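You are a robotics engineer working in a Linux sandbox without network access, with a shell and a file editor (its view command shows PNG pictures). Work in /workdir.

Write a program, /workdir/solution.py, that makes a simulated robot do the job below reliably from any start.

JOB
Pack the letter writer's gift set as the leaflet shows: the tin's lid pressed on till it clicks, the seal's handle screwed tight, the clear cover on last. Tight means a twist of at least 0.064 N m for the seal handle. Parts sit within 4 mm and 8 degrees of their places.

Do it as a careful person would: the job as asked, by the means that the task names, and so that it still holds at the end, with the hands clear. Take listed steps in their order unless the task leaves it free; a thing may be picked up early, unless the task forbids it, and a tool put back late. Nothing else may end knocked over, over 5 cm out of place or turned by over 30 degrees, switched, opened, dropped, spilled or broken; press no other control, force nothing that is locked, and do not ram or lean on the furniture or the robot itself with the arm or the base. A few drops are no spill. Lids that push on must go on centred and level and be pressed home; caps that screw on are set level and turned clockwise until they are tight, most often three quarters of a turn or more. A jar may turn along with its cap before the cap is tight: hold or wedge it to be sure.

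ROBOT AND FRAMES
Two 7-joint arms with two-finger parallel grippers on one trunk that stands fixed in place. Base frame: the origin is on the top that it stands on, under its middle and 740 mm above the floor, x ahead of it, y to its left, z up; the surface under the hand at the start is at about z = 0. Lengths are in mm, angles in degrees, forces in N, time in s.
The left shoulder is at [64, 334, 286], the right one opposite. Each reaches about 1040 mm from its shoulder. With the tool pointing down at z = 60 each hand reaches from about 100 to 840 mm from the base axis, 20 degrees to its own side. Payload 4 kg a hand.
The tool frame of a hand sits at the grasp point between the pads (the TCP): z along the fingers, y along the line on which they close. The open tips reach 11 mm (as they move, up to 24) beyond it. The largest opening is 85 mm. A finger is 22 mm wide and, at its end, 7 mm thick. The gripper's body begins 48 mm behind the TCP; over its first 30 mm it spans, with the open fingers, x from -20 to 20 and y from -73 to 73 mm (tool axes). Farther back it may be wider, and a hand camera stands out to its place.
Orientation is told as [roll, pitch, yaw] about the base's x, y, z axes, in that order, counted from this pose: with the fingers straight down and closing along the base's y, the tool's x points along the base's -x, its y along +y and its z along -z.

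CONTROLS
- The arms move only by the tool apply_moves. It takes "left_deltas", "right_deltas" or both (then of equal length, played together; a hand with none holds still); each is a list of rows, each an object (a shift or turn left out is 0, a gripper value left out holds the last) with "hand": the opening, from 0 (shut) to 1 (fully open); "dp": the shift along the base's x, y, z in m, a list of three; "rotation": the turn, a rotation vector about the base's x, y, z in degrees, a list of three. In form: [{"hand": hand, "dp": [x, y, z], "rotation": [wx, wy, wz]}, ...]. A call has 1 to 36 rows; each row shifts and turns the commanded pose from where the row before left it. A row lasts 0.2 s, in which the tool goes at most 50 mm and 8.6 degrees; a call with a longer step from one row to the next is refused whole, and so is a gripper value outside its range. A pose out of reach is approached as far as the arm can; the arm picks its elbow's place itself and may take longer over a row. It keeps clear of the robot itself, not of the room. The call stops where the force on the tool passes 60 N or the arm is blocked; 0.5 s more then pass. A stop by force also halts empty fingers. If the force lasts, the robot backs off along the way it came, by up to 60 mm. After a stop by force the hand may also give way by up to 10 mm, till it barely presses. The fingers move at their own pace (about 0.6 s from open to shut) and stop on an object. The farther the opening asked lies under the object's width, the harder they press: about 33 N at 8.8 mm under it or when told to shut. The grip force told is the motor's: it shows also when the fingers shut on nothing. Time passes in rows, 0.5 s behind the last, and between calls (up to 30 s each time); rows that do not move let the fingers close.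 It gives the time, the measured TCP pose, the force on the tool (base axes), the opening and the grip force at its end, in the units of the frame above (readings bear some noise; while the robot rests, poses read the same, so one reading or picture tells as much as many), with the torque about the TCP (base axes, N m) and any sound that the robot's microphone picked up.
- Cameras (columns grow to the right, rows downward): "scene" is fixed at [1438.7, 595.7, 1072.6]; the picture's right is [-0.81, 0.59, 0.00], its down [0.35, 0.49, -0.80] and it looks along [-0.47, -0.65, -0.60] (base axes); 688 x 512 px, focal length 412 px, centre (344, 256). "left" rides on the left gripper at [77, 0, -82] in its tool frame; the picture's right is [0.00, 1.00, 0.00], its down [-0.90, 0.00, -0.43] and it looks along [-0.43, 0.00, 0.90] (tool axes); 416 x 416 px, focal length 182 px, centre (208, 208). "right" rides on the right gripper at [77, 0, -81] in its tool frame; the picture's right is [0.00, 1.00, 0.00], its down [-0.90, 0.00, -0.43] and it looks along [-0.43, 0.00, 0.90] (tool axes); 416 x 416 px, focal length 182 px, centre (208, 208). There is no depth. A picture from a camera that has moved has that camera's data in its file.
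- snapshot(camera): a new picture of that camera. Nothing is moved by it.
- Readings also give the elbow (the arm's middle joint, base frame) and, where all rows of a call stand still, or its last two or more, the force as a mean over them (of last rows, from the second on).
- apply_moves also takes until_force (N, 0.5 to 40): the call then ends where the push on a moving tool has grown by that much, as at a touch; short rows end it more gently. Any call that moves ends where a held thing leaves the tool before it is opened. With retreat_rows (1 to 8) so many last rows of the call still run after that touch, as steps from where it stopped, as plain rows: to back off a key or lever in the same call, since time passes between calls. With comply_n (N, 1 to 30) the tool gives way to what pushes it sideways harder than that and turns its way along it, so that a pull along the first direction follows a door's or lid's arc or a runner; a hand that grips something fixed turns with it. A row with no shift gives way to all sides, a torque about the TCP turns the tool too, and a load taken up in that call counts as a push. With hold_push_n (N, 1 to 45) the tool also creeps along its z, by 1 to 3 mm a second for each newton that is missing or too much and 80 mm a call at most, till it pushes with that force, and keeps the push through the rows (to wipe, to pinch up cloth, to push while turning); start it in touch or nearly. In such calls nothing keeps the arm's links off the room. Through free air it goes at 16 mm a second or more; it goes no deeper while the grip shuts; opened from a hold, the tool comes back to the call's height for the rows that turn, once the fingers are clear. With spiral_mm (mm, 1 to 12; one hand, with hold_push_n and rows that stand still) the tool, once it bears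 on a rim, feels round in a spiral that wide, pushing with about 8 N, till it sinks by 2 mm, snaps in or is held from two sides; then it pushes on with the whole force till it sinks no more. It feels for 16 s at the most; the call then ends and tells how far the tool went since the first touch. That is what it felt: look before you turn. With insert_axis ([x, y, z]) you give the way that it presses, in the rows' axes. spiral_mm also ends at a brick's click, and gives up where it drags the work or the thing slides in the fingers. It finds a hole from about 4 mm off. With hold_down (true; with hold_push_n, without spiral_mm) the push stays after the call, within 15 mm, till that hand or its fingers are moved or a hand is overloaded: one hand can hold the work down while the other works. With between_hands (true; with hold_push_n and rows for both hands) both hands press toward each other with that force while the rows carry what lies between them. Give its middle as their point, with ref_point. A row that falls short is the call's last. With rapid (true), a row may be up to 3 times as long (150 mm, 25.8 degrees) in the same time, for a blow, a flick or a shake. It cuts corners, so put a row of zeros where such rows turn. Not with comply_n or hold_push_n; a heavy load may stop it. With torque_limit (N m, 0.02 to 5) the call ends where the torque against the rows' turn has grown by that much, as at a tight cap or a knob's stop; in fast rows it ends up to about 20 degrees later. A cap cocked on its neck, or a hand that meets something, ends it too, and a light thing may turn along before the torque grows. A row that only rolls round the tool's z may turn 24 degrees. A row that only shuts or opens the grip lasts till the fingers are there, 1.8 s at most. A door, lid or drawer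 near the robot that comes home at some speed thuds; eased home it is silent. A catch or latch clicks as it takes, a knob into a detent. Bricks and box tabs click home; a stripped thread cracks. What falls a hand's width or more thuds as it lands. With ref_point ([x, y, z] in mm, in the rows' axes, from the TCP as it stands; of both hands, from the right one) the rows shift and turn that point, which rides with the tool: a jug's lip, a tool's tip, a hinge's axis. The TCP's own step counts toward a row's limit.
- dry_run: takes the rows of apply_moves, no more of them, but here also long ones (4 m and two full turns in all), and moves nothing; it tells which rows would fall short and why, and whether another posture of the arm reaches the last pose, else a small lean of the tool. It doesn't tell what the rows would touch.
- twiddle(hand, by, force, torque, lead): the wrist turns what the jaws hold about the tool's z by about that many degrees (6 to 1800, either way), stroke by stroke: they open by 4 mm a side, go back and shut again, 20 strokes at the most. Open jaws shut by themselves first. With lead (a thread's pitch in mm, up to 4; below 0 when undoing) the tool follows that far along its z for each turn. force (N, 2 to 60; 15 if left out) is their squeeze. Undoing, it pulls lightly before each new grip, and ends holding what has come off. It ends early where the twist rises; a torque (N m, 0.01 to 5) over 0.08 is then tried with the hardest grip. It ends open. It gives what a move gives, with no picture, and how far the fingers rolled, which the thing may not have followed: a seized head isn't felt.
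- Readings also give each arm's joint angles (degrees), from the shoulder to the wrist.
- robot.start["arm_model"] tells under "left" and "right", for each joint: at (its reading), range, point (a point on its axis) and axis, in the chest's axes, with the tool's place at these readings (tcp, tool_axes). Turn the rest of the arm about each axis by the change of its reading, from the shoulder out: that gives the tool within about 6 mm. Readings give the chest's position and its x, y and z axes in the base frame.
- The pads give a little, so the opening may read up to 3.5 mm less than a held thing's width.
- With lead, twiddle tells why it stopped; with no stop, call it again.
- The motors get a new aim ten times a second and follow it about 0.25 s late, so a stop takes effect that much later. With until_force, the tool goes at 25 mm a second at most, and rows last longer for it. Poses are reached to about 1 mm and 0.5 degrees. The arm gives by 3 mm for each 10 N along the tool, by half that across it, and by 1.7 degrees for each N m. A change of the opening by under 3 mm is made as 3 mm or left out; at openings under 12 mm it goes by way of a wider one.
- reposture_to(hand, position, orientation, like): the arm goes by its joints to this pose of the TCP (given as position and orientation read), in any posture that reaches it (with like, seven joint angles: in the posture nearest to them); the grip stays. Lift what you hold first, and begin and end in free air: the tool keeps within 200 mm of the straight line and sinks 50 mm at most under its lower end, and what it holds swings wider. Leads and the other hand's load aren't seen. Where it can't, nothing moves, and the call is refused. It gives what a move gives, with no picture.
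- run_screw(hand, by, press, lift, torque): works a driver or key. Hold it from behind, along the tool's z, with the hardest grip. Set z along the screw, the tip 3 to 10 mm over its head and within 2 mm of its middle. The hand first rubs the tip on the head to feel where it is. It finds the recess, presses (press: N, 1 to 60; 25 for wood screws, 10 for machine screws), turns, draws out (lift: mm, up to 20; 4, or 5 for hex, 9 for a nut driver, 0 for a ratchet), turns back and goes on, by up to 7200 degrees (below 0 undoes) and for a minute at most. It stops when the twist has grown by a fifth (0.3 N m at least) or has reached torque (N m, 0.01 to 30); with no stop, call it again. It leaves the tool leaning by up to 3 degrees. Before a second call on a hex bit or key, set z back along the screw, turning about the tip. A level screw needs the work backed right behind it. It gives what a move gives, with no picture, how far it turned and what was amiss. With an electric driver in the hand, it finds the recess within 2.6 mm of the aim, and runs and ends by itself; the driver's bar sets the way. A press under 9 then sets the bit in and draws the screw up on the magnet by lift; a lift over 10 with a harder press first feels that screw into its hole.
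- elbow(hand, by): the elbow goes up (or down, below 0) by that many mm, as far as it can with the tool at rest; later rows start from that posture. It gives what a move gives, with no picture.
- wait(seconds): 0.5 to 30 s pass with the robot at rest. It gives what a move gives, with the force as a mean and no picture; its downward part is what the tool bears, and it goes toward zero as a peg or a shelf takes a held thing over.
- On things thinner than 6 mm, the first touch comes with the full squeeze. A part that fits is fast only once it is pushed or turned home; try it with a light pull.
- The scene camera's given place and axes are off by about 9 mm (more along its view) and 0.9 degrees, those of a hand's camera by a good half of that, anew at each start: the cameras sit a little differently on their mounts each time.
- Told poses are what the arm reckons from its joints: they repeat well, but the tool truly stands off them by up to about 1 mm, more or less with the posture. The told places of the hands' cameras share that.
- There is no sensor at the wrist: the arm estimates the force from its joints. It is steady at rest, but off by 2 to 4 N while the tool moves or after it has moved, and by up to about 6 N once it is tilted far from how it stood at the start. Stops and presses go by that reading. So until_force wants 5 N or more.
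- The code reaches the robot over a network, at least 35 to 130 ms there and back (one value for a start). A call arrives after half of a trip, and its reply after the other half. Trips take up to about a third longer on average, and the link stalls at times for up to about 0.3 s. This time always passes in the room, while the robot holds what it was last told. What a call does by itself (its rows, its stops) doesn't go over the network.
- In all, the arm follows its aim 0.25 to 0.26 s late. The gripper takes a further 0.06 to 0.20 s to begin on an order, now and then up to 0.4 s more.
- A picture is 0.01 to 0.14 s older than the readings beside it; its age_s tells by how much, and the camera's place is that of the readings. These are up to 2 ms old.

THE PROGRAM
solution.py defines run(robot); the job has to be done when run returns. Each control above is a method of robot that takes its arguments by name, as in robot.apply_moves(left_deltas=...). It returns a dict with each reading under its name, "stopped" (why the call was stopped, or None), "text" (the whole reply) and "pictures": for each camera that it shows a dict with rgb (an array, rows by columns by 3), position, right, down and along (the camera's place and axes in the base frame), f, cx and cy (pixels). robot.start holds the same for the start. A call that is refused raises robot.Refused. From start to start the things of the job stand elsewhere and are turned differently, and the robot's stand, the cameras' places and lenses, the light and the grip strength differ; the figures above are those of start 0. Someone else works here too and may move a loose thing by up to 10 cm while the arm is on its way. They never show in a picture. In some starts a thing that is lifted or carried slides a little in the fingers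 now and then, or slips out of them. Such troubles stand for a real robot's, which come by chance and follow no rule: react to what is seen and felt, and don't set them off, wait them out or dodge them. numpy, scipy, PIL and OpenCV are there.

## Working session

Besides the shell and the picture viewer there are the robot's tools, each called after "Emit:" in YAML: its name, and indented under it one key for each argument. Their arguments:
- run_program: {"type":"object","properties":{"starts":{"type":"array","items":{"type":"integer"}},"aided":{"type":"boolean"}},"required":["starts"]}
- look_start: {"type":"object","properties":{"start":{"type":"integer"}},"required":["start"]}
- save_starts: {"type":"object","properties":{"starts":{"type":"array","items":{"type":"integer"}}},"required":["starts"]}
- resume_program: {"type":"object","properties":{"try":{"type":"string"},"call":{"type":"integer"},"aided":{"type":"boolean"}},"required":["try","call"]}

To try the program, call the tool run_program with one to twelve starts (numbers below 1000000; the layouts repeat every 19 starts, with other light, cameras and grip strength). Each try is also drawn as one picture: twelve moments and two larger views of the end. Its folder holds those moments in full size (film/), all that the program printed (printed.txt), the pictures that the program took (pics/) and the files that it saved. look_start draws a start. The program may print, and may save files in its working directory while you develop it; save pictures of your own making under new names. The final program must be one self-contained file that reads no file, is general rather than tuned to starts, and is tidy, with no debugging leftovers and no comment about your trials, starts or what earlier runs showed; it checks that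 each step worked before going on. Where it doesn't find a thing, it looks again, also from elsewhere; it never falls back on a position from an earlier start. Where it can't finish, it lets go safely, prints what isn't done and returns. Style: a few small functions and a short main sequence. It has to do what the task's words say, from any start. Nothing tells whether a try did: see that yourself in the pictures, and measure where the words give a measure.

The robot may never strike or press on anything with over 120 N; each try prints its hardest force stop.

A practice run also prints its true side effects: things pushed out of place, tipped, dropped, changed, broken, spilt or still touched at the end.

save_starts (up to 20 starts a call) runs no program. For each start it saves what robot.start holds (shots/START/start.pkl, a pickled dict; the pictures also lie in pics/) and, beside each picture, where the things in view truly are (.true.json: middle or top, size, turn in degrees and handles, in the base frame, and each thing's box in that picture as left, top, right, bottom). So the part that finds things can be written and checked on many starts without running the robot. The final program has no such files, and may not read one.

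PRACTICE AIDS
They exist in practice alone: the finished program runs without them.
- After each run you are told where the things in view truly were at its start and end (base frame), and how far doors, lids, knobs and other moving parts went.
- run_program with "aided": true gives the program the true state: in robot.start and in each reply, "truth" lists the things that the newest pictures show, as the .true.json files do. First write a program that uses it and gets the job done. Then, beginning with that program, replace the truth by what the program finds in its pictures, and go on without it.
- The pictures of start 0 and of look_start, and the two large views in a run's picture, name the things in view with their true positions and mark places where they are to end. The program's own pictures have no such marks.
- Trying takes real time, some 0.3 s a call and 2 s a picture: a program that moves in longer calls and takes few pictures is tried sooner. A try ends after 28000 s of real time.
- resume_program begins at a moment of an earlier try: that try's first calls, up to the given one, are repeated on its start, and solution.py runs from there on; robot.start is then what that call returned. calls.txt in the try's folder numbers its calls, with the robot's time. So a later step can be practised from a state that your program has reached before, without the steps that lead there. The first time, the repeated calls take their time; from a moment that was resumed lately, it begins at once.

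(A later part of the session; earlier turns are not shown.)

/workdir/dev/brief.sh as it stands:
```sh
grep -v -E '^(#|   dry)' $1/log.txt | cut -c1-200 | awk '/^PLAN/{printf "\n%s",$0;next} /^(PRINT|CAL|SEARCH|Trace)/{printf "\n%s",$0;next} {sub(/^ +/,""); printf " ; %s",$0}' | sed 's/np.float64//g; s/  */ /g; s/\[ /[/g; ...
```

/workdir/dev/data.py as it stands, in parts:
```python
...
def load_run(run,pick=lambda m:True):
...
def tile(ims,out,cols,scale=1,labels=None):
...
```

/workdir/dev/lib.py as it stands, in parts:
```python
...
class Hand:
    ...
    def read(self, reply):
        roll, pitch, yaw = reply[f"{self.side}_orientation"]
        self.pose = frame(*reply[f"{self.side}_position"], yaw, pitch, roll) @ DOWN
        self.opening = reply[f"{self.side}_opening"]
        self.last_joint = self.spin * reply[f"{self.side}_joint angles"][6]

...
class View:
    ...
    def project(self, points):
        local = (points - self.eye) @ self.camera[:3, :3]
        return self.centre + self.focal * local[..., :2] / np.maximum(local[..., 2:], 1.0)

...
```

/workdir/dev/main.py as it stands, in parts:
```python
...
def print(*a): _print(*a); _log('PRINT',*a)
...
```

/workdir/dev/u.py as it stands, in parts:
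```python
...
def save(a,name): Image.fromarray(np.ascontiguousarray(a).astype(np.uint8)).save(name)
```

Emit:
run_program:
  starts: [12,13,16,18]
  aided: true

```text
start 12: the program ran to its end; ended at 1648 s after 1357 calls; force stops 0; side effects: none; picture: runs/015_start12/film.png
truly, at the start (base frame, mm): small blue ink bottle middle [416.0, 235.0, 23.0], turned 178.0 degrees; small green ink bottle middle [376.0, 142.0, 23.0], turned 147.0 degrees; small black ink bottle middle [596.0, 145.0, 23.0], turned -110.0 degrees; small orange ink bottle middle [521.0, 332.0, 23.0], turned -162.0 degrees; red wax stick middle [620.0, -4.0, 8.0], turned -97.0 degrees; gold wax stick middle [432.0, 330.0, 8.0], turned 24.0 degrees; purple wax stick middle [384.0, 326.0, 8.0], turned -5.0 degrees; white wax stick middle [553.0, -106.0, 8.0], turned -68.0 degrees; teal tape roll middle [547.0, -335.0, 8.0], turned 174.0 degrees; pink tape roll middle [588.0, -264.0, 8.0], turned -50.0 degrees; yellow tape roll middle [640.0, -342.0, 8.0], turned 128.0 degrees; nib tin middle [475.0, 247.0, 11.0], turned -123.0 degrees; seal die middle [579.0, -183.0, 12.0], turned 174.0 degrees; clear cover middle [367.0, -388.0, 46.0], turned -158.0 degrees; tin lid middle [549.0, 53.0, 5.0], turned 142.0 degrees; seal handle middle [463.0, 96.0, 12.0], turned 37.0 degrees
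truly, at the end (base frame, mm): small blue ink bottle middle [374.0, -183.0, 35.0], turned -179.0 degrees; small green ink bottle middle [375.0, -141.0, 35.0], turned 90.0 degrees; small black ink bottle middle [413.0, -61.0, 35.0], turned -179.0 degrees; small orange ink bottle middle [373.0, -56.0, 35.0], turned -180.0 degrees; red wax stick middle [449.0, -191.0, 20.0], turned -90.0 degrees; gold wax stick middle [450.0, -162.0, 20.0], turned 90.0 degrees; purple wax stick middle [449.0, -133.0, 20.0], turned -90.0 degrees; white wax stick middle [449.0, -104.0, 20.0], turned -89.0 degrees; teal tape roll middle [453.0, -10.0, 28.0], turned 154.0 degrees; pink tape roll middle [452.0, -9.0, 43.0], turned -50.0 degrees; yellow tape roll middle [453.0, -9.0, 58.0], turned 126.0 degrees; seal die middle [445.0, -65.0, 28.0], turned -90.0 degrees; clear cover middle [367.0, -388.0, 46.0], turned -158.0 degrees; tin lid middle [374.0, -9.0, 33.0], turned 118.0 degrees; seal handle middle [420.0, 84.0, 21.0], turned 138.0 degrees; purple sample pad middle [200.0, 479.0, 18.0], turned -90.0 degrees
gold wax stick: dropped on purpose
blue ink bottle: dropped on purpose
blue ink bottle: it is not where it was
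black ink bottle: dropped on purpose
black ink bottle: it is not where it was
black ink bottle: it is not where it was
black ink bottle: not found
seal die: the right hand did not get there (it fell short)
seal die: it slipped out of the fingers
seal die: dropped on purpose
nib tin: dropped on purpose
nib tin: the fingers missed it
nib tin: it is no longer there
seal handle: it does not go in
seal handle: it does not go in
seal handle: it does not go in
seal handle: dropped on purpose
seal handle: it does not go in
teal tape roll: dropped on purpose
black ink bottle: no hand can take it where it lies
black ink bottle: not found
seal handle: it does not go in
seal handle: it does not go in
seal handle: it does not go in
seal handle: it does not go in
seal handle: it does not go in
seal handle: it does not go in
seal handle: it does not go in
Not packed: black ink bottle, seal handle, clear cover

start 13: the program ran to its end; ended at 913 s after 720 calls; force stops 0; side effects: none; picture: runs/015_start13/film.png
truly, at the start (base frame, mm): small blue ink bottle middle [564.0, 245.0, 23.0], turned 51.0 degrees; small green ink bottle middle [225.0, 251.0, 23.0], turned -150.0 degrees; small black ink bottle middle [336.0, 179.0, 23.0], turned 117.0 degrees; small orange ink bottle middle [396.0, 334.0, 23.0], turned -24.0 degrees; red wax stick middle [647.0, 170.0, 8.0], turned -128.0 degrees; gold wax stick middle [503.0, 164.0, 8.0], turned 75.0 degrees; purple wax stick middle [585.0, 372.0, 8.0], turned 133.0 degrees; white wax stick middle [396.0, 419.0, 8.0], turned 119.0 degrees; teal tape roll middle [625.0, -85.0, 8.0], turned 122.0 degrees; pink tape roll middle [631.0, -187.0, 8.0], turned -101.0 degrees; yellow tape roll middle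 [570.0, -297.0, 8.0], turned 33.0 degrees; nib tin middle [439.0, 233.0, 11.0], turned 64.0 degrees; seal die middle [572.0, 127.0, 12.0], turned 45.0 degrees; clear cover middle [416.0, -288.0, 46.0], turned 92.0 degrees; tin lid middle [315.0, 446.0, 5.0], turned -62.0 degrees; seal handle middle [347.0, 279.0, 12.0], turned -157.0 degrees
truly, at the end (base frame, mm): small blue ink bottle middle [376.0, -89.0, 35.0], turned -90.0 degrees; small green ink bottle middle [375.0, -47.0, 35.0], turned -180.0 degrees; small black ink bottle middle [374.0, -4.0, 35.0], turned 90.0 degrees; small orange ink bottle middle [374.0, 37.0, 35.0], turned -180.0 degrees; red wax stick middle [451.0, -99.0, 20.0], turned -90.0 degrees; gold wax stick middle [451.0, -70.0, 20.0], turned 90.0 degrees; purple wax stick middle [451.0, -41.0, 20.0], turned 90.0 degrees; white wax stick middle [450.0, -11.0, 20.0], turned 90.0 degrees; teal tape roll middle [455.0, 84.0, 28.0], turned 121.0 degrees; pink tape roll middle [455.0, 84.0, 43.0], turned -101.0 degrees; yellow tape roll middle [455.0, 84.0, 58.0], turned 32.0 degrees; nib tin middle [375.0, 84.0, 23.0], turned 41.0 degrees; seal die middle [450.0, 27.0, 24.0], turned -1.0 degrees; clear cover middle [420.0, 0.0, 54.0], turned 90.0 degrees; tin lid middle [375.0, 84.0, 33.0], turned -175.0 degrees; seal handle middle [450.0, 27.0, 49.0], turned -139.0 degrees
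red wax stick: dropped on purpose
red wax stick: it slipped out of the fingers
red wax stick: the fingers missed it
white wax stick: dropped on purpose
blue ink bottle: it slipped out of the fingers
black ink bottle: dropped on purpose
black ink bottle: it slipped out of the fingers
orange ink bottle: it is not where it was
seal die: it slipped out of the fingers
nib tin: dropped on purpose
tin lid: it does not go in
tin lid: dropped on purpose
The gift set is packed.

start 16: the program ran to its end; ended at 664 s after 507 calls; force stops 0; side effects: none; picture: runs/015_start16/film.png
truly, at the start (base frame, mm): small blue ink bottle middle [166.0, -99.0, 23.0], turned -69.0 degrees; small green ink bottle middle [308.0, -40.0, 23.0], turned -121.0 degrees; small black ink bottle middle [183.0, -16.0, 23.0], turned -29.0 degrees; small orange ink bottle middle [308.0, 229.0, 23.0], turned -164.0 degrees; red wax stick middle [300.0, 47.0, 8.0], turned -77.0 degrees; gold wax stick middle [114.0, 197.0, 8.0], turned 82.0 degrees; purple wax stick middle [403.0, 89.0, 8.0], turned -49.0 degrees; white wax stick middle [483.0, 27.0, 8.0], turned -178.0 degrees; teal tape roll middle [735.0, -194.0, 8.0], turned -126.0 degrees; pink tape roll middle [625.0, -46.0, 8.0], turned 30.0 degrees; yellow tape roll middle [638.0, -180.0, 8.0], turned 36.0 degrees; nib tin middle [209.0, 110.0, 11.0], turned -27.0 degrees; seal die middle [574.0, 45.0, 12.0], turned 44.0 degrees; clear cover middle [611.0, -327.0, 46.0], turned 136.0 degrees; tin lid middle [348.0, 176.0, 5.0], turned -165.0 degrees; seal handle middle [481.0, 128.0, 12.0], turned 30.0 degrees
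truly, at the end (base frame, mm): small blue ink bottle middle [458.0, -223.0, 35.0], turned -49.0 degrees; small green ink bottle middle [430.0, -193.0, 35.0], turned -139.0 degrees; small black ink bottle middle [402.0, -161.0, 35.0], turned -49.0 degrees; small orange ink bottle middle [375.0, -129.0, 35.0], turned -139.0 degrees; red wax stick middle [521.0, -181.0, 20.0], turned -49.0 degrees; gold wax stick middle [501.0, -160.0, 20.0], turned 131.0 degrees; purple wax stick middle [483.0, -137.0, 20.0], turned -49.0 degrees; white wax stick middle [464.0, -117.0, 20.0], turned 131.0 degrees; teal tape roll middle [405.0, -40.0, 28.0], turned -114.0 degrees; pink tape roll middle [405.0, -40.0, 43.0], turned 42.0 degrees; yellow tape roll middle [405.0, -40.0, 58.0], turned 60.0 degrees; nib tin middle [343.0, -93.0, 23.0], turned -16.0 degrees; seal die middle [438.0, -86.0, 24.0], turned 38.0 degrees; clear cover middle [434.0, -127.0, 54.0], turned 131.0 degrees; tin lid middle [343.0, -93.0, 33.0], turned -158.0 degrees; seal handle middle [438.0, -86.0, 49.0], turned -42.0 degrees
blue ink bottle: dropped on purpose
black ink bottle: dropped on purpose
orange ink bottle: dropped on purpose
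yellow tape roll: dropped on purpose
The gift set is packed.

start 18: the program ran to its end; ended at 1297 s after 1257 calls; force stops 0; side effects: none; picture: runs/015_start18/film.png
truly, at the start (base frame, mm): small blue ink bottle middle [547.0, 233.0, 23.0], turned 99.0 degrees; small green ink bottle middle [275.0, 341.0, 23.0], turned 127.0 degrees; small black ink bottle middle [530.0, 398.0, 23.0], turned 91.0 degrees; small orange ink bottle middle [600.0, 215.0, 23.0], turned 167.0 degrees; red wax stick middle [349.0, 205.0, 8.0], turned -20.0 degrees; gold wax stick middle [460.0, 478.0, 8.0], turned -77.0 degrees; purple wax stick middle [403.0, 356.0, 8.0], turned -112.0 degrees; white wax stick middle [577.0, 320.0, 8.0], turned 156.0 degrees; teal tape roll middle [579.0, -242.0, 8.0], turned -172.0 degrees; pink tape roll middle [553.0, -6.0, 8.0], turned -104.0 degrees; yellow tape roll middle [633.0, -370.0, 8.0], turned -53.0 degrees; nib tin middle [485.0, 311.0, 11.0], turned 80.0 degrees; seal die middle [542.0, 173.0, 12.0], turned -130.0 degrees; clear cover middle [427.0, -281.0, 46.0], turned 91.0 degrees; tin lid middle [602.0, 60.0, 5.0], turned -103.0 degrees; seal handle middle [618.0, 133.0, 12.0], turned -50.0 degrees
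truly, at the end (base frame, mm): small blue ink bottle middle [379.0, -81.0, 35.0], turned 92.0 degrees; small green ink bottle middle [377.0, -40.0, 35.0], turned -178.0 degrees; small black ink bottle middle [376.0, 2.0, 35.0], turned -88.0 degrees; small orange ink bottle middle [373.0, 44.0, 35.0], turned 92.0 degrees; red wax stick middle [455.0, -89.0, 20.0], turned -88.0 degrees; gold wax stick middle [452.0, -60.0, 20.0], turned 93.0 degrees; purple wax stick middle [452.0, -32.0, 20.0], turned -88.0 degrees; white wax stick middle [451.0, -2.0, 20.0], turned 92.0 degrees; teal tape roll middle [453.0, 94.0, 28.0], turned -168.0 degrees; pink tape roll middle [452.0, 94.0, 43.0], turned -131.0 degrees; yellow tape roll middle [452.0, 94.0, 58.0], turned -50.0 degrees; seal die middle [450.0, 36.0, 23.0], turned 93.0 degrees; clear cover middle [427.0, -281.0, 46.0], turned 91.0 degrees; tin lid middle [602.0, 62.0, 21.0], turned -102.0 degrees; seal handle middle [598.0, -43.0, 21.0], turned -73.0 degrees; purple sample pad middle [200.0, 579.0, 18.0], turned -90.0 degrees
gold wax stick: dropped on purpose
gold wax stick: it does not go in
green ink bottle: dropped on purpose
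black ink bottle: dropped on purpose
seal die: dropped on purpose
seal die: the fingers missed it
seal die: the fingers missed it
seal die: the fingers missed it
seal die: the fingers missed it
seal die: the fingers missed it
nib tin: dropped on purpose
seal handle: dropped on purpose
seal handle: no hand can take it where it lies
seal handle: no hand can take it where it lies
seal handle: no hand can take it where it lies
seal handle: no hand can take it where it lies
seal handle: no hand can take it where it lies
tin lid: it does not go in
tin lid: it is not where it was
tin lid: it is not where it was
tin lid: it is not where it was
tin lid: it is not where it was
tin lid: it is not where it was
tin lid: it is no longer there
pink tape roll: the tray is not where it was
seal handle: the right hand did not get there (it fell short)
seal handle: it does not go in
seal handle: it does not go in
seal handle: it does not go in
seal handle: it does not go in
seal handle: it does not go in
tin lid: it is not where it was
tin lid: not found
Not packed: seal handle, tin lid, clear cover
```

```bash
cd /workdir/dev; cat > ev.sh <<'EOF'
# usage: ev.sh run part : the story of one part
sh brief.sh ../runs/$1 | sed 's/tray True \[[^]]*\] [-0-9.]* //g; s/ load None ;//g; s/like [-0-9.]* shown [0-9.]* ; still/still/g; s/direct //' | grep -E "^(PLAN|PRINT|PRINT DROP|SEARCH ;) $2" | sed "s/$2//g" | awk '/^PLAN/&&/; close/{sub(/^.*; close/,"  close")} {print}' | cut -c1-${3:-330}
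EOF
sh ev.sh 015_start12 "black ink bottle"; echo; sh ev.sh 015_start12 "seal die" 700
```

```text
  close  ([0.3,0.8,-0.0,-0.2],0)
PLAN  left w 30 True [160. -0. 0.] [596.3 145.8 38.8] ; still True ([0.3,0.8,-0.0,-0.2],0) ; felt [0. -0.2 0.4] ; hold [0. 0. 39.1]
PRINT DROP  [9. -2. 58.]
PRINT : dropped on purpose ; load None
SEARCH ;  ([173.5,276.7,-20.0,0.0],90) ('true',[5.0,32.0,35.0],90,'fit tilt',90)
PLAN  left w 30 False [73. -42. -0.] [597. 204.5 29. ]
PRINT : it is not where it was
SEARCH ;  ([-193.3,429.3,-20.0,0.0],90) ('true',[5.0,32.0,35.0],90,'fit tilt',90)
PLAN  right w 30 False [-48. 12. 0.] [237.4 360. 29.6]
PRINT : it is not where it was
SEARCH ;  None ('true',[5.0,32.0,35.0],90,'fit tilt',False)
PRINT : not found
PRINT : no hand can take it where it lies
SEARCH ;  None ('true',[-3.0,31.0,35.0],90,'fit tilt',False)
PRINT : not found

  close  ([-0.3,1.5,0.0,-0.4],0)
PLAN  right w 24 True [-96. -0. 0.] [578.7 -181.5 30.7] ; still True ([-0.3,1.5,0.0,-0.4],0) ; felt [0. -0.3 0.3] ; hold [0.5 0. 31. ]
PRINT : the right hand did not get there (it fell short) ; felt [0.4 0.1 3. ]
  close  ([0.7,1.1,0.0,0.4],0)
PLAN  right w 24 True [174. -0. 0.] [579.7 -181.9 30.7] ; still True ([0.7,1.1,0.0,0.4],0) ; felt [-0.7 0.1 -0.5] ; hold [0.9 -0. 30.1]
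PRINT : it slipped out of the fingers
SEARCH ;  ([0.3,1.8,0.0,0.4],0) ('true',[160.0,-86.0,12.0],0,'fit tilt',0)
  close  ([0.5,1.6,0.0,0.4],0)
PLAN  right w 24 True [83. -0. 0.] [581.5 -180.4 30.7] ; still True ([0.5,1.6,0.0,0.4],0) ; felt [-0.2 0.4 -0.3] ; hold [0.3 0. 30.3]
PRINT DROP  [82. -7. 47.]
PRINT : dropped on purpose ; load None
SEARCH ;  ([0.2,2.3,-4.0,0.0],27) ('true',[92.0,-6.0,16.0],27,'fit tilt',0)
  close  ([0.4,1.1,-4.0,0.0],27)
PLAN  right w 24 True [176. -30. 0.] [524.7 -100.7 33. ] ; still True ([0.4,1.1,-4.0,0.0],27) ; felt [-0.1 -0.3 -0.1] ; hold [5.6 -0. 34.5] ; load ([0.5,0.5,-3.5,0.0],27) ; felt [0.9 1.1 4.6] ; load ([0.4,0.2,-3.2,0.0],27) ; felt [-0.3 -0.1 -0.5] ; felt [-0.3 0.2 0.2] ; like 0.99 shown 1.0 ; SITS  True ([0.1,0.5,-3.0,0.0],23)
```

View /workdir/runs/015_start12/film.png

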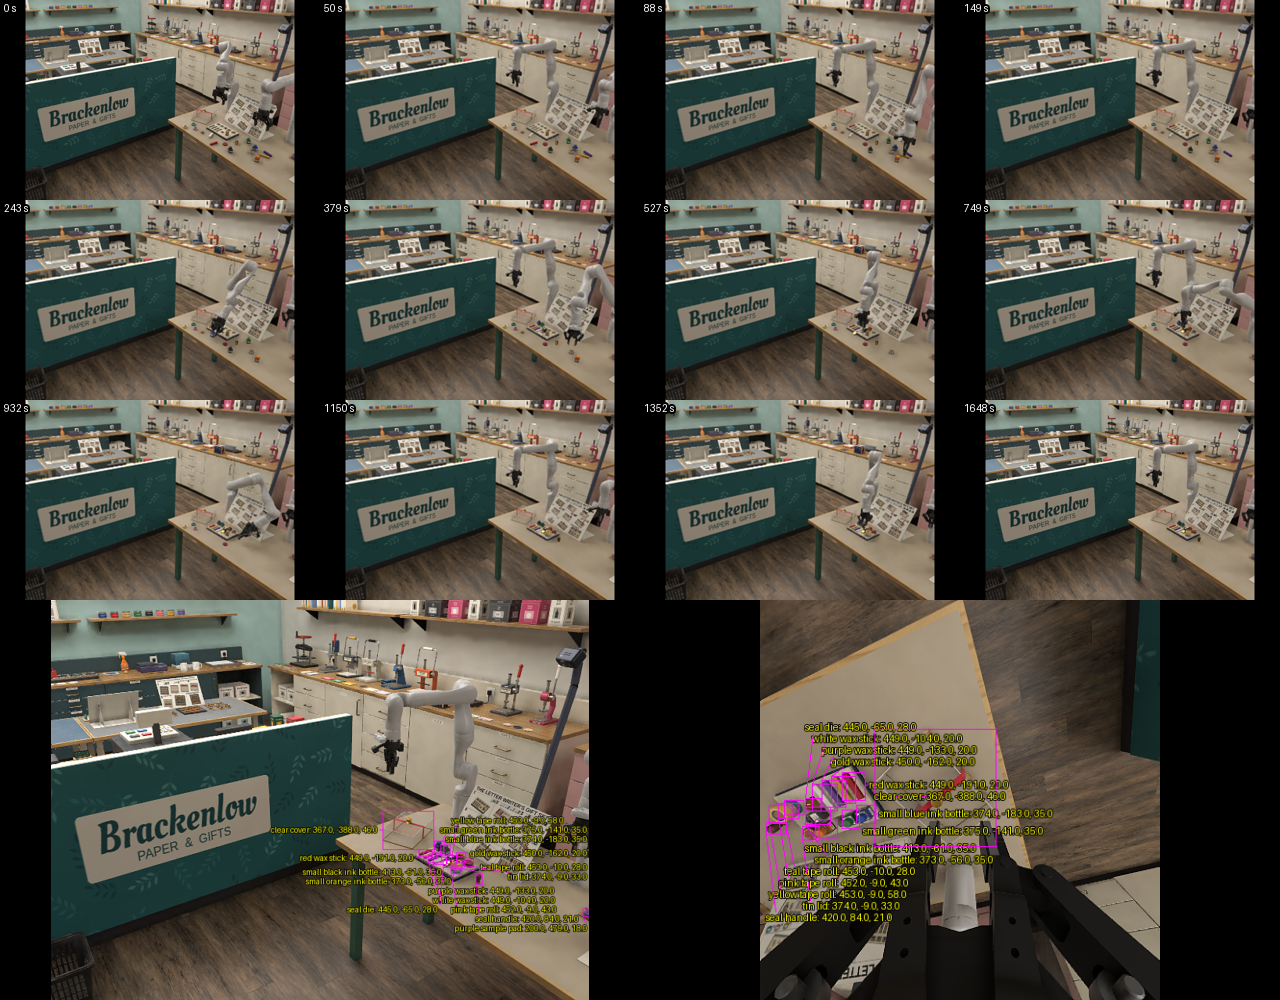

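```bash
cd /workdir/dev; sh ev.sh 015_start12 "nib tin" 400; sh ev.sh 015_start12 "blue ink" 400; echo ==== 18; sh ev.sh 015_start18 "seal die" 400;  sh ev.sh 015_start18 "nib tin" 400; sh ev.sh 015_start18 "tin lid" 300 | head -12; sh ev.sh 015_start18 "seal handle" 200 | head -14
```

```text
  close  ([0.5,0.6,-0.0,0.0],0)
PLAN  left w 38 True [122. -0. 0.] [475.5 247.6 33. ] ; still True ([0.5,0.6,-0.0,0.0],0) ; felt [-0. 0.5 -0.2] ; hold [0.4 0. 32.9]
PRINT DROP  [-43. 107. 78.]
PRINT : dropped on purpose ; load None
SEARCH ;  ([1.2,-3.7,8.9,0.0],22) ('true',[-45.0,98.0,29.0],22,'fit tilt',11)
  close  ([2.2,1.0,8.9,0.0],22)
PLAN  left w 38 False [95. -0. 0.] [376.7 2.3 59.7] ; still True ([2.2,1.0,8.9,0.0],22) ; felt [-0.2 0.4 0.1]
PRINT : the fingers missed it
  close  ([0.8,4.3,9.9,0.0],17)
PLAN  left w 38 False [68. -0. 0.] [376.4 0.7 59.7] ; still False ([0.8,4.3,9.9,0.0],17)
PRINT : it is no longer there ; load None
SEARCH ;  ([1.0,-1.0,4.8,0.0],17) ('true',[-45.0,93.0,28.0],17,'fit tilt',17)
  close  ([0.3,-2.3,4.8,0.0],17)
PLAN  right w 38 False [-77. -0. 0.] [376.1 -4.2 54.6] ; still True ([0.3,-2.3,4.8,0.0],17) ; felt [-0.1 -0.5 -0.8] ; hold [-3.9 -0. 32.2] ; felt [1.3 1.4 15.8]
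  close  ([0.0,1.9,-0.0,0.0],0)
PLAN  right w 38 True [-88. -0. 0.] [361. 91.9 33. ] ; still True ([0.0,1.9,-0.0,0.0],0) ; felt [-0. -0.2 -0.1] ; hold [0.4 0. 32.8] ; load ([0.6,1.6,0.8,0.0],0) ; felt [-0.6 0.4 -0.1] ; felt [0.2 -0.2 0.5] ; like 0.9 shown 1.0 ; SITS  True ([0.4,1.5,-0.0,0.0],0)
  close  bottle ([0.7,1.8,-0.0,0.2],0)
PLAN  bottle left w 30 True [178. -0. 0.] [416.7 236.8 38.8] ; still True ([0.7,1.8,-0.0,0.2],0) ; felt [0.4 -0.2 -0.1] ; hold [-0.1 0. 38.6]
PRINT DROP  bottle [-51. 21. 39.]
PRINT  bottle: dropped on purpose ; load None
SEARCH ;  bottle ([-0.1,1.5,-0.3,0.0],41) ('true',[-33.0,36.0,38.0],41,'fit tilt',69)
  close  bottle ([-0.4,1.7,-0.3,0.0],41)
PLAN  bottle right w 30 False [-178. -34. -0.] [392.9 -58. 51.1] ; still True ([-0.4,1.7,-0.3,0.0],41) ; felt [-0.2 0. 0.1] ; hold [-10.5 -0. 33.8] ; felt [0.7 0.2 7.5]
PLAN  bottle right w 30 True [180. -0. 0.] [570.4 -66.1 38.8]
PRINT  bottle: it is not where it was
  close  bottle ([0.5,0.8,0.0,0.5],0)
PLAN  bottle right w 30 True [-91. -0. 0.] [589.5 -65.2 38.8] ; still True ([0.5,0.8,0.0,0.5],0) ; felt [0.1 -0.4 0.2] ; hold [0.4 0. 38.8] ; load ([1.0,1.5,0.2,-0.2],0) ; felt [0.1 0. -0.3] ; felt [-0.2 -0.5 2.8] ; like 0.96 shown 1.0 ; SITS  bottle True ([0.2,1.2,-0.0,0.0],0)
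==== 18
  close  ([0.5,-2.0,-0.0,-0.9],0)
PLAN  left w 24 True [139. -0. 0.] [542.5 171. 30.7] ; still True ([0.5,-2.0,-0.0,-0.9],0) ; felt [-0.8 -0.2 0.3] ; hold [0.4 -0. 30.7]
PRINT DROP  [71. 29. 39.]
PRINT : dropped on purpose ; load None
SEARCH ;  ([-0.0,-1.9,1.0,0.0],141) ('true',[127.0,47.0,11.0],141,'fit tilt',0)
  close  ([0.1,-0.2,1.0,0.0],141)
PLAN  right w 24 True [-70. -0. 0.] [547.1 43.8 30.7] ; still True ([0.1,-0.2,1.0,0.0],141) ; felt [0.2 0.1 -0.2]
PRINT : the fingers missed it
  close  ([0.2,-1.9,1.0,0.0],141)
PLAN  left w 24 True [109. -0. 0.] [545.2 41.1 30.7] ; still True ([0.2,-1.9,1.0,0.0],141) ; felt [-0.1 -0. -0. ]
PRINT : the fingers missed it
  close  ([0.7,-1.8,1.0,0.0],141)
PLAN  left w 24 True [108. -0. 0.] [542.7 40.2 30.7] ; still True ([0.7,-1.8,1.0,0.0],141) ; felt [0.4 -0.1 -0.3]
PRINT : the fingers missed it
  close  ([3.4,0.7,1.0,0.0],141)
PLAN  right w 24 True [108. -0. 0.] [543.4 42.7 30.7] ; still True ([3.4,0.7,1.0,0.0],141) ; felt [0.3 -0.4 0.1]
PRINT : the fingers missed it
  close  ([2.2,-0.5,1.0,0.0],141)
PLAN  right w 24 True [-75. -0. 0.] [543.2 41.5 30.7] ; still True ([2.2,-0.5,1.0,0.0],141) ; felt [0.3 -0.5 0.4]
PRINT : the fingers missed it
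  close  ([0.5,0.5,1.0,0.0],141)
PLAN  right w 24 True [-165. -0. 0.] [541.5 42.5 30.7] ; still True ([0.5,0.5,1.0,0.0],141) ; felt [0.1 -0.3 -0. ] ; hold [-0.4 -0. 30.8] ; load ([-0.3,0.9,1.0,0.0],142) ; felt [-0.3 0.8 -0.3] ; felt [0. -0.5 -0.8] ; like 1.0 shown 1.0 ; SITS  True ([0.1,1.2,1.0,0.0],141)
  close  ([0.0,-1.9,-0.0,0.0],0)
PLAN  left w 38 True [147. -0. 0.] [485. 309.1 33. ] ; still True ([0.0,-1.9,-0.0,0.0],0) ; felt [-0.8 -0. 0. ] ; hold [0.6 0. 33.3]
PRINT DROP  [-24. 109. 72.]
PRINT : dropped on purpose ; load None
SEARCH ;  ([0.5,-1.3,-7.3,0.0],0) ('true',[-31.0,105.0,31.0],0,'fit tilt',2)
  close  ([-0.5,-1.7,-7.3,0.0],0)
PLAN  left w 38 False [121. -0. 0.] [387.5 98.2 45.6] ; still True ([-0.5,-1.7,-7.3,0.0],0) ; felt [0.3 0.4 -0.7] ; hold [0. -0.4 32.3] ; felt [-0.2 -0.1 -0.5]
  close  ([-0.4,-1.7,-0.0,0.0],0)
PLAN  left w 38 True [120. -0. 0.] [388.6 173.3 33. ] ; still True ([-0.4,-1.7,-0.0,0.0],0) ; felt [-0.5 -0.3 0.3] ; hold [0.2 0. 33.1] ; load ([-0.1,-1.9,-0.0,0.0],0) ; felt [0.5 -0.2 -0. ] ; felt [-0.2 0.2 0.9] ; like 0.84 shown 1.0 ; SITS  True ([-0.2,-1.4,-0.0,0.0],0)
  close  ([-0.0,-1.7,-0.0,0.0],0)
PLAN  left w 40 True [89. -0. 0.] [602. 58.3 24.7] ; still True ([-0.0,-1.7,-0.0,0.0],0) ; felt [-0.6 -0. -0.3] ; hold [-0.2 -0. 25.3] ; load ([0.4,-2.5,3.2,0.0],0) ; felt [0.4 0.1 -0.4] ; felt [0.1 -0.2 6.6] ; load ([0.4,-2.4,3.4,0.0],0) ; felt [0.2 0.2 -0.8] ; felt [-0.2 0. 10.2] ; load ([0.5,-2.2
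PRINT : it does not go in
PLAN  left w 40 True [179. -0. 0.] [602. 58.3 24.7]
PRINT : it is not where it was
SEARCH ;  ([0.7,0.4,-16.0,0.0],0) ('true',[184.0,63.0,21.0],0,'fit tilt',0)
PLAN  left w 40 True [122. -0. 0.] [602.7 62.4 24.7]
PRINT : it is not where it was
SEARCH ;  ([1.4,2.2,-16.0,0.0],0) ('true',[184.0,63.0,21.0],0,'fit tilt',0)
PLAN  left w 40 True [152. -0. 0.] [603.4 64.2 24.7]
PRINT : it is not where it was
SEARCH ;  ([1.6,1.5,-16.0,0.0],0) ('true',[184.0,63.0,21.0],0,'fit tilt',0)
  close  ([0.4,-2.7,-0.4,0.0],84)
PLAN  left w 24 False [130. 40. -0.] [605.1 146. 27.5] ; still True ([0.4,-2.7,-0.4,0.0],84) ; felt [0.2 0.1 -0.1] ; hold [19.9 0. 40.1] ; felt [0.2 0.2 2.1]
  close  ([0.3,-2.0,-0.5,0.0],0)
PLAN  left w 24 True [151. -0. 0.] [538.3 205. 44.2] ; still True ([0.3,-2.0,-0.5,0.0],0) ; felt [0.1 0.3 0.6] ; hold [0. -0. 44.9]
PRINT DROP  [30. 28. 56.]
PRINT : dropped on purpose ; load None
SEARCH ;  ([-1.2,-1.7,-0.4,0.0],83) ('true',[131.0,22.0,12.0],83,'fit tilt',84)
PRINT : no hand can take it where it lies
SEARCH ;  ([-0.9,-1.8,-0.4,0.0],83) ('true',[131.0,22.0,12.0],83,'fit tilt',84)
PRINT : no hand can take it where it lies
SEARCH ;  ([-1.2,-2.6,-0.4,0.0],83) ('true',[131.0,22.0,12.0],83,'fit tilt',84)
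PRINT : no hand can take it where it lies
SEARCH ;  ([-2.4,-3.3,-0.4,0.0],83) ('true',[131.0,22.0,12.0],83,'fit tilt',84)
PRINT : no hand can take it where it lies
```

```bash
cd /workdir/dev; sh ev.sh 015_start13 "tin lid" 900; sh ev.sh 015_start18 "tin lid" 1200 | sed -n 2p; for r in ../runs/01[0345]*; do sh brief.sh $r | grep -E "^PLAN tin lid.*hold" | grep -o -E "felt \[[^]]*\]" | sed -n '3p' | tr '\n' ' '; done; ls ../pics | head -40
```

```text
  close  ([-2.3,-0.9,-0.0,0.0],0)
PLAN  left w 40 True [150. -0. 0.] [312.7 445.1 24.7] ; still True ([-2.3,-0.9,-0.0,0.0],0) ; felt [-0.4 -0. 0.1] ; hold [-0.5 -0. 24.9] ; load ([-0.6,2.3,1.7,0.0],1) ; felt [0.6 -0.3 -0.8] ; felt [-0. 0.3 5.2] ; load ([-0.7,2.7,1.8,0.0],1) ; felt [-0.3 0.1 -0.5] ; felt [0.4 0.4 5.9] ; load ([-1.2,1.6,2.4,0.0],1) ; felt [-0.2 -0.1 -0.2] ; felt [0.1 -0.2 5.8] ; load ([-1.1,1.5,2.2,0.0],1) ; felt [-0.3 -0.4 -0.4] ; felt [0.9 0.1 5.7] ; load ([-0.5,1.9,1.7,0.0],1) ; felt [-0.6 0.3 -0.8] ; felt [0. -0. 5.7] ; load ([-0.9,1.6,2.6,0.0],1) ; felt [-0.5 0. -0.2] ; felt [0.3 0.2 9.7] ; load ([-0.6,1.4,2.3,0.0],3) ; felt [-0.3 -0.1 0.2] ; felt [0.1 -0.1 6.2] ; felt [-0. 0.2 6.9] ; load None
PRINT : it does not go in
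  close  ([-2.2,-0.5,-0.0,0.0],0)
PLAN  left w 40 True [-178. -0. 0.] [312.8 444.5 24.7] ; still True ([-2.2,-0.5,-0.0,0.0],0) ; felt [-0.5 -0.1 -0.4] ; hold [0.3 -0. 24.4]
PRINT DROP  [-44. 86. 62.]
PRINT : dropped on purpose ; load None
SEARCH ;  ([-2.4,0.9,-1.4,0.0],0) ('true',[-43.0,86.0,34.0],0,'fit tilt',4)
  close  ([-2.0,0.7,-1.4,0.0],0)
PLAN  left w 40 False [120. -0. 0.] [371.8 85.8 52.3] ; still True ([-2.0,0.7,-1.4,0.0],0) ; felt [0.2 0.5 0.2] ; hold [0.9 -0.3 25. ] ; felt [-0.2 0.1 2.8]
  close  ([-2.9,0.3,-0.0,0.0],0)
PLAN  left w 40 True [116. -0. 0.] [385.1 179.3 24.7] ; still True ([-2.9,0.3,-0.0,0.0],0) ; felt [0.4 0.1 -0.1] ; hold [0.1 -0. 24.5] ; load ([-0.8,1.0,-0.3,0.0],0) ; felt [-0.4 0.4 -0.7] ; felt [0.1 -1. 3.4] ; felt [0.7 0.5 5.2] ; like 0.91 shown 0.79 ; SITS  True ([-2.7,2.2,1.0,0.0],0)
PLAN  left w 40 True [89. -0. 0.] [602. 58.3 24.7] ; still True ([-0.0,-1.7,-0.0,0.0],0) ; felt [-0.6 -0. -0.3] ; hold [-0.2 -0. 25.3] ; load ([0.4,-2.5,3.2,0.0],0) ; felt [0.4 0.1 -0.4] ; felt [0.1 -0.2 6.6] ; load ([0.4,-2.4,3.4,0.0],0) ; felt [0.2 0.2 -0.8] ; felt [-0.2 0. 10.2] ; load ([0.5,-2.2,3.3,0.0],5) ; felt [0.3 -0.5 0. ] ; felt [0.1 -0.9 7.5] ; load ([-0.3,-2.2,3.9,0.0],4) ; felt [0.5 0. -0.9] ; felt [0.4 -0.2 6.4] ; load ([-0.1,-2.4,3.7,0.0],3) ; felt [-1. 1. -0.4] ; felt [0.3 -0.2 5.9] ; load ([0.5,-2.7,2.8,0.0],2) ; felt [-0.6 0.5 0.2] ; felt [-0.1 0.3 5.9] ; load ([0.1,-2.4,3.5,0.0],1) ; felt [0.3 -0.7 0.3] ; felt [0.3 -0.9 5.9] ; felt [0.3 1. 24. ] ; load None
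felt [-0.4 0.3 -0.8] felt [-0.6 0. 3.4] felt [0.3 -0.1 3.1] felt [-0.2 -0.5 3.4] felt [0.8 -0.5 3.3] felt [-0.1 0.1 -0.3] felt [-0.1 -0.3 3.3] felt [-0.6 -0.1 3.6] felt [-0.2 0.3 3.3] felt [0.7 -0.2 3. ] felt [-0.3 0.1 3.2] felt [-0.2 0.7 3. ] felt [0.2 -0.4 3. ] felt [-0.1 0.8 3.3] felt [-0. 0.3 5.2] felt [0.1 -0.3 3. ] felt [0.1 -0.2 6.6] a.png
a14.png
a7.png
b.png
```

```bash
cd /workdir/dev; cat leaf.py | head -30; ls /workdir /workdir/runs | head -30; ls /workdir/runs/001*/pics | head -20
```

```text
from u import *
import glob
fs=sorted(glob.glob('../runs/003_start0/pics/0*_right.png'))[1:10]
O=np.array([277.,-255,0]); e1=np.array([-9,430,0.]);e1/=np.linalg.norm(e1); e2=np.array([-0.46,-0.01,0.888])
res=0.3
A,B=np.meshgrid(np.arange(-10,445,res),np.arange(310,-10,-res))
X=O+A[...,None]*e1+B[...,None]*e2
best=np.zeros(A.shape); out=np.zeros(A.shape+(3,),np.uint8)
for f in fs:
    p=pic(f); uv=proj(p,X).astype(np.float32)-.5
    w=(X-p['position'])@p['along']
    ok=(uv[...,0]>1)&(uv[...,0]<414)&(uv[...,1]>1)&(uv[...,1]<245)&(w>0)
    im=cv2.remap(p['rgb'],uv[...,0],uv[...,1],cv2.INTER_CUBIC)
    sc=ok/np.linalg.norm(X-p['position'],axis=-1)
    m=sc>best; out[m]=im[m]; best=np.maximum(best,sc)
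save(out,'/tmp/a.png')
/workdir:
dev
pics
runs
shots
solution.py
start0

/workdir/runs:
002_start0
003_start0
004_start0
005_start0
006_start0
007_start0
008_start0
009_start15
009_start4
009_start9
010_start0
010_start15
010_start7
011_start0
012_start0
013_start11
013_start14
013_start17
013_start2
013_start4
013_start8ls: cannot access '/workdir/runs/001*/pics': No such file or directory
```

```bash
cd /workdir/dev; python3 leaf.py; python3 -c "
from PIL import Image
im=Image.open('/tmp/a.png'); print(im.size); im.resize((1200,int(1200*im.size[1]/im.size[0]))).save('/workdir/pics/a.png')"
```

```text
(1517, 1067)
```

View /workdir/pics/a.png

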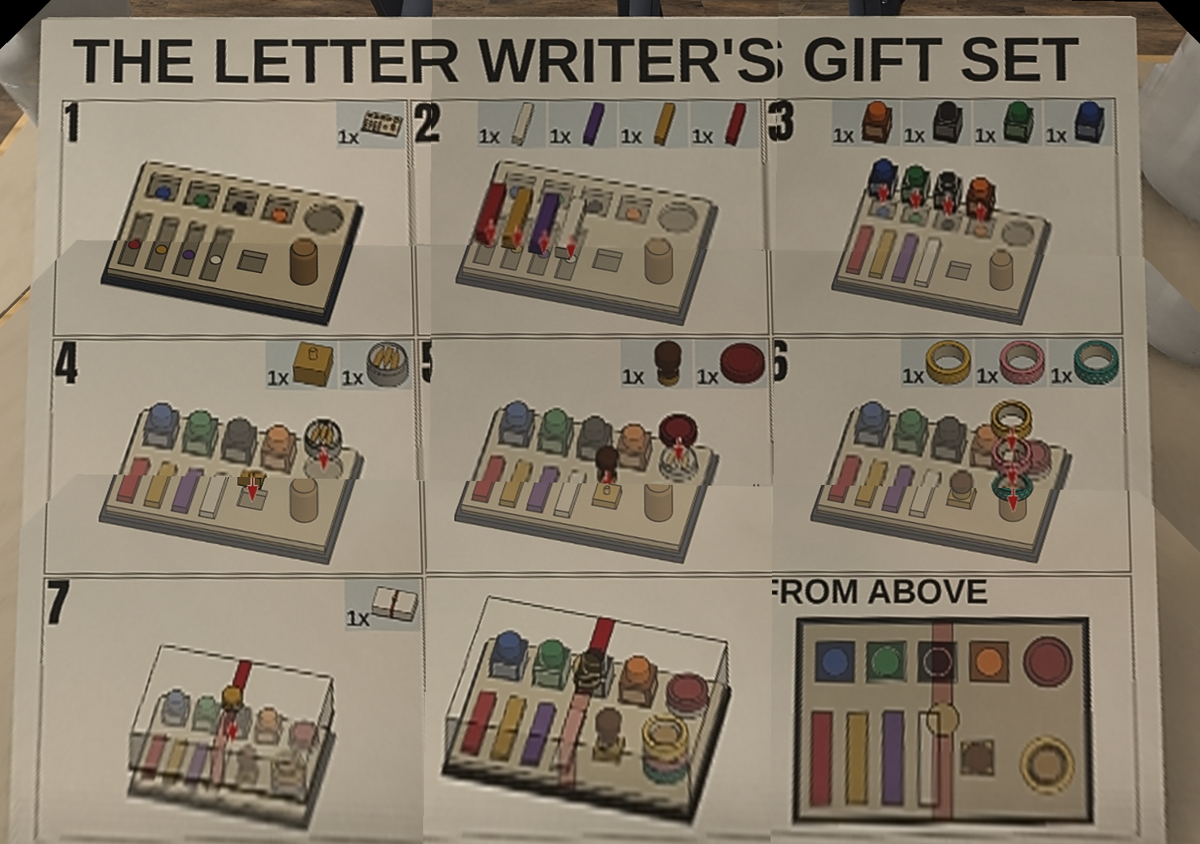

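```bash
cd /workdir/dev; cat > falls.py <<'EOF'
from data import *
import re
def falls(run):
    """(part name, first last_seen, list of snap indices of the search + close look)"""
    L=open(glob.glob(f'/workdir/runs/{run}')[0]+'/log.txt').read().split('\n'); out=[]; cur=None
    for l in L:
        m=re.match(r'PRINT (.*): (dropped on purpose|it slipped)',l)
        if m: cur=(m[1],[],[]); out.append(cur); continue
        if cur is None: continue
        m=re.match(r'#\d+ snap (\d+) \w+ (\w+)',l)
        if m and m[2]=='survey' and not cur[2]: cur[1].append(int(m[1]))
        elif m and m[2]=='close': cur[2].append(int(m[1])); cur=None
        elif l.startswith('PRINT'): cur=None
    return out
if __name__=='__main__':
    import sys
    ims=[];lab=[]
    for run in sys.argv[1:]:
        F=falls(run); ks={k for f in F for k in f[1][:2]+f[2]}; i=iter(range(10**6))
        V={v.k:v for v in load_run(run,lambda m:next(i) in ks)}
        for name,S,C in F:
            t=V[S[0]].meta['truth'][name]
            if t['tilt']<10 and t['foot_top_z'][0]<3: continue
            print(run,name,{k:t[k] for k in t if k not in('name','box','size')})
            for k in (S[:2]+C+S)[:3]:
                v=V.get(k,V[S[0]]); c=v.project(np.array(t['centre'],float)); ims.append(cv2.resize(cv2.getRectSubPix(v.rgb,(90,90),tuple(map(float,c))),(160,160),interpolation=cv2.INTER_CUBIC)); lab.append(f"{run[-2:]} {name[:9]} {t['tilt']}")
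    tile(ims,'a.png',9,1,lab)
EOF
python3 falls.py 015_start12 015_start13 015_start16 015_start18 | cut -c1-190
```

```text
015_start12 gold wax stick {'centre': [460.0, -146.0, 28.0], 'yaw': 86.0, 'tilt': 0, 'foot_top_z': [20.0, 35.0]}
015_start12 blue ink bottle {'centre': [387.0, -60.0, 38.0], 'yaw': -180.0, 'tilt': 41, 'foot_top_z': [11.0, 65.0]}
015_start12 black ink bottle {'centre': [426.0, -64.0, 35.0], 'yaw': 177.0, 'tilt': 90, 'foot_top_z': [20.0, 50.0]}
015_start12 seal die {'centre': [512.0, -101.0, 16.0], 'yaw': -94.0, 'tilt': 27, 'foot_top_z': [-1.0, 32.0]}
015_start12 nib tin {'centre': [375.0, 2.0, 29.0], 'yaw': -147.0, 'tilt': 22, 'foot_top_z': [9.0, 49.0]}
015_start12 seal handle {'centre': [418.0, 139.0, 12.0], 'yaw': 19.0, 'tilt': 83, 'foot_top_z': [-6.0, 29.0]}
015_start12 teal tape roll {'centre': [482.0, -49.0, 28.0], 'yaw': 152.0, 'tilt': 0, 'foot_top_z': [20.0, 35.0]}
015_start13 red wax stick {'centre': [511.0, -49.0, 21.0], 'yaw': -100.0, 'tilt': 24, 'foot_top_z': [-1.0, 42.0]}
015_start13 red wax stick {'centre': [457.0, -97.0, 26.0], 'yaw': -82.0, 'tilt': 30, 'foot_top_z': [12.0, 41.0]}
015_start13 white wax stick {'centre': [451.0, 4.0, 28.0], 'yaw': 91.0, 'tilt': 0, 'foot_top_z': [20.0, 35.0]}
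015_start13 blue ink bottle {'centre': [519.0, 196.0, 15.0], 'yaw': 9.0, 'tilt': 90, 'foot_top_z': [0.0, 30.0]}
015_start13 black ink bottle {'centre': [360.0, 107.0, 43.0], 'yaw': 107.0, 'tilt': 0, 'foot_top_z': [20.0, 66.0]}
015_start13 black ink bottle {'centre': [369.0, 63.0, 43.0], 'yaw': 101.0, 'tilt': 0, 'foot_top_z': [20.0, 66.0]}
015_start13 seal die {'centre': [451.0, 28.0, 24.0], 'yaw': 0.0, 'tilt': 0, 'foot_top_z': [12.0, 36.0]}
015_start13 nib tin {'centre': [392.0, 112.0, 31.0], 'yaw': 34.0, 'tilt': 0, 'foot_top_z': [20.0, 42.0]}
015_start13 tin lid {'centre': [374.0, 85.0, 34.0], 'yaw': -149.0, 'tilt': 0, 'foot_top_z': [29.0, 39.0]}
015_start16 blue ink bottle {'centre': [397.0, -134.0, 35.0], 'yaw': -91.0, 'tilt': 90, 'foot_top_z': [20.0, 50.0]}
015_start16 black ink bottle {'centre': [389.0, -150.0, 43.0], 'yaw': -42.0, 'tilt': 0, 'foot_top_z': [20.0, 66.0]}
015_start16 orange ink bottle {'centre': [338.0, -110.0, 33.0], 'yaw': 142.0, 'tilt': 73, 'foot_top_z': [12.0, 55.0]}
015_start16 yellow tape roll {'centre': [447.0, -32.0, 28.0], 'yaw': 48.0, 'tilt': 0, 'foot_top_z': [20.0, 35.0]}
015_start18 green ink bottle {'centre': [380.0, 63.0, 43.0], 'yaw': 161.0, 'tilt': 0, 'foot_top_z': [20.0, 66.0]}
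015_start18 black ink bottle {'centre': [361.0, 164.0, 15.0], 'yaw': 112.0, 'tilt': 90, 'foot_top_z': [0.0, 30.0]}
015_start18 seal die {'centre': [547.0, 44.0, 11.0], 'yaw': 20.0, 'tilt': 141, 'foot_top_z': [-6.0, 28.0]}
015_start18 nib tin {'centre': [388.0, 100.0, 31.0], 'yaw': 35.0, 'tilt': 0, 'foot_top_z': [20.0, 42.0]}
015_start18 seal handle {'centre': [550.0, 19.0, 12.0], 'yaw': -79.0, 'tilt': 83, 'foot_top_z': [-3.0, 26.0]}
```

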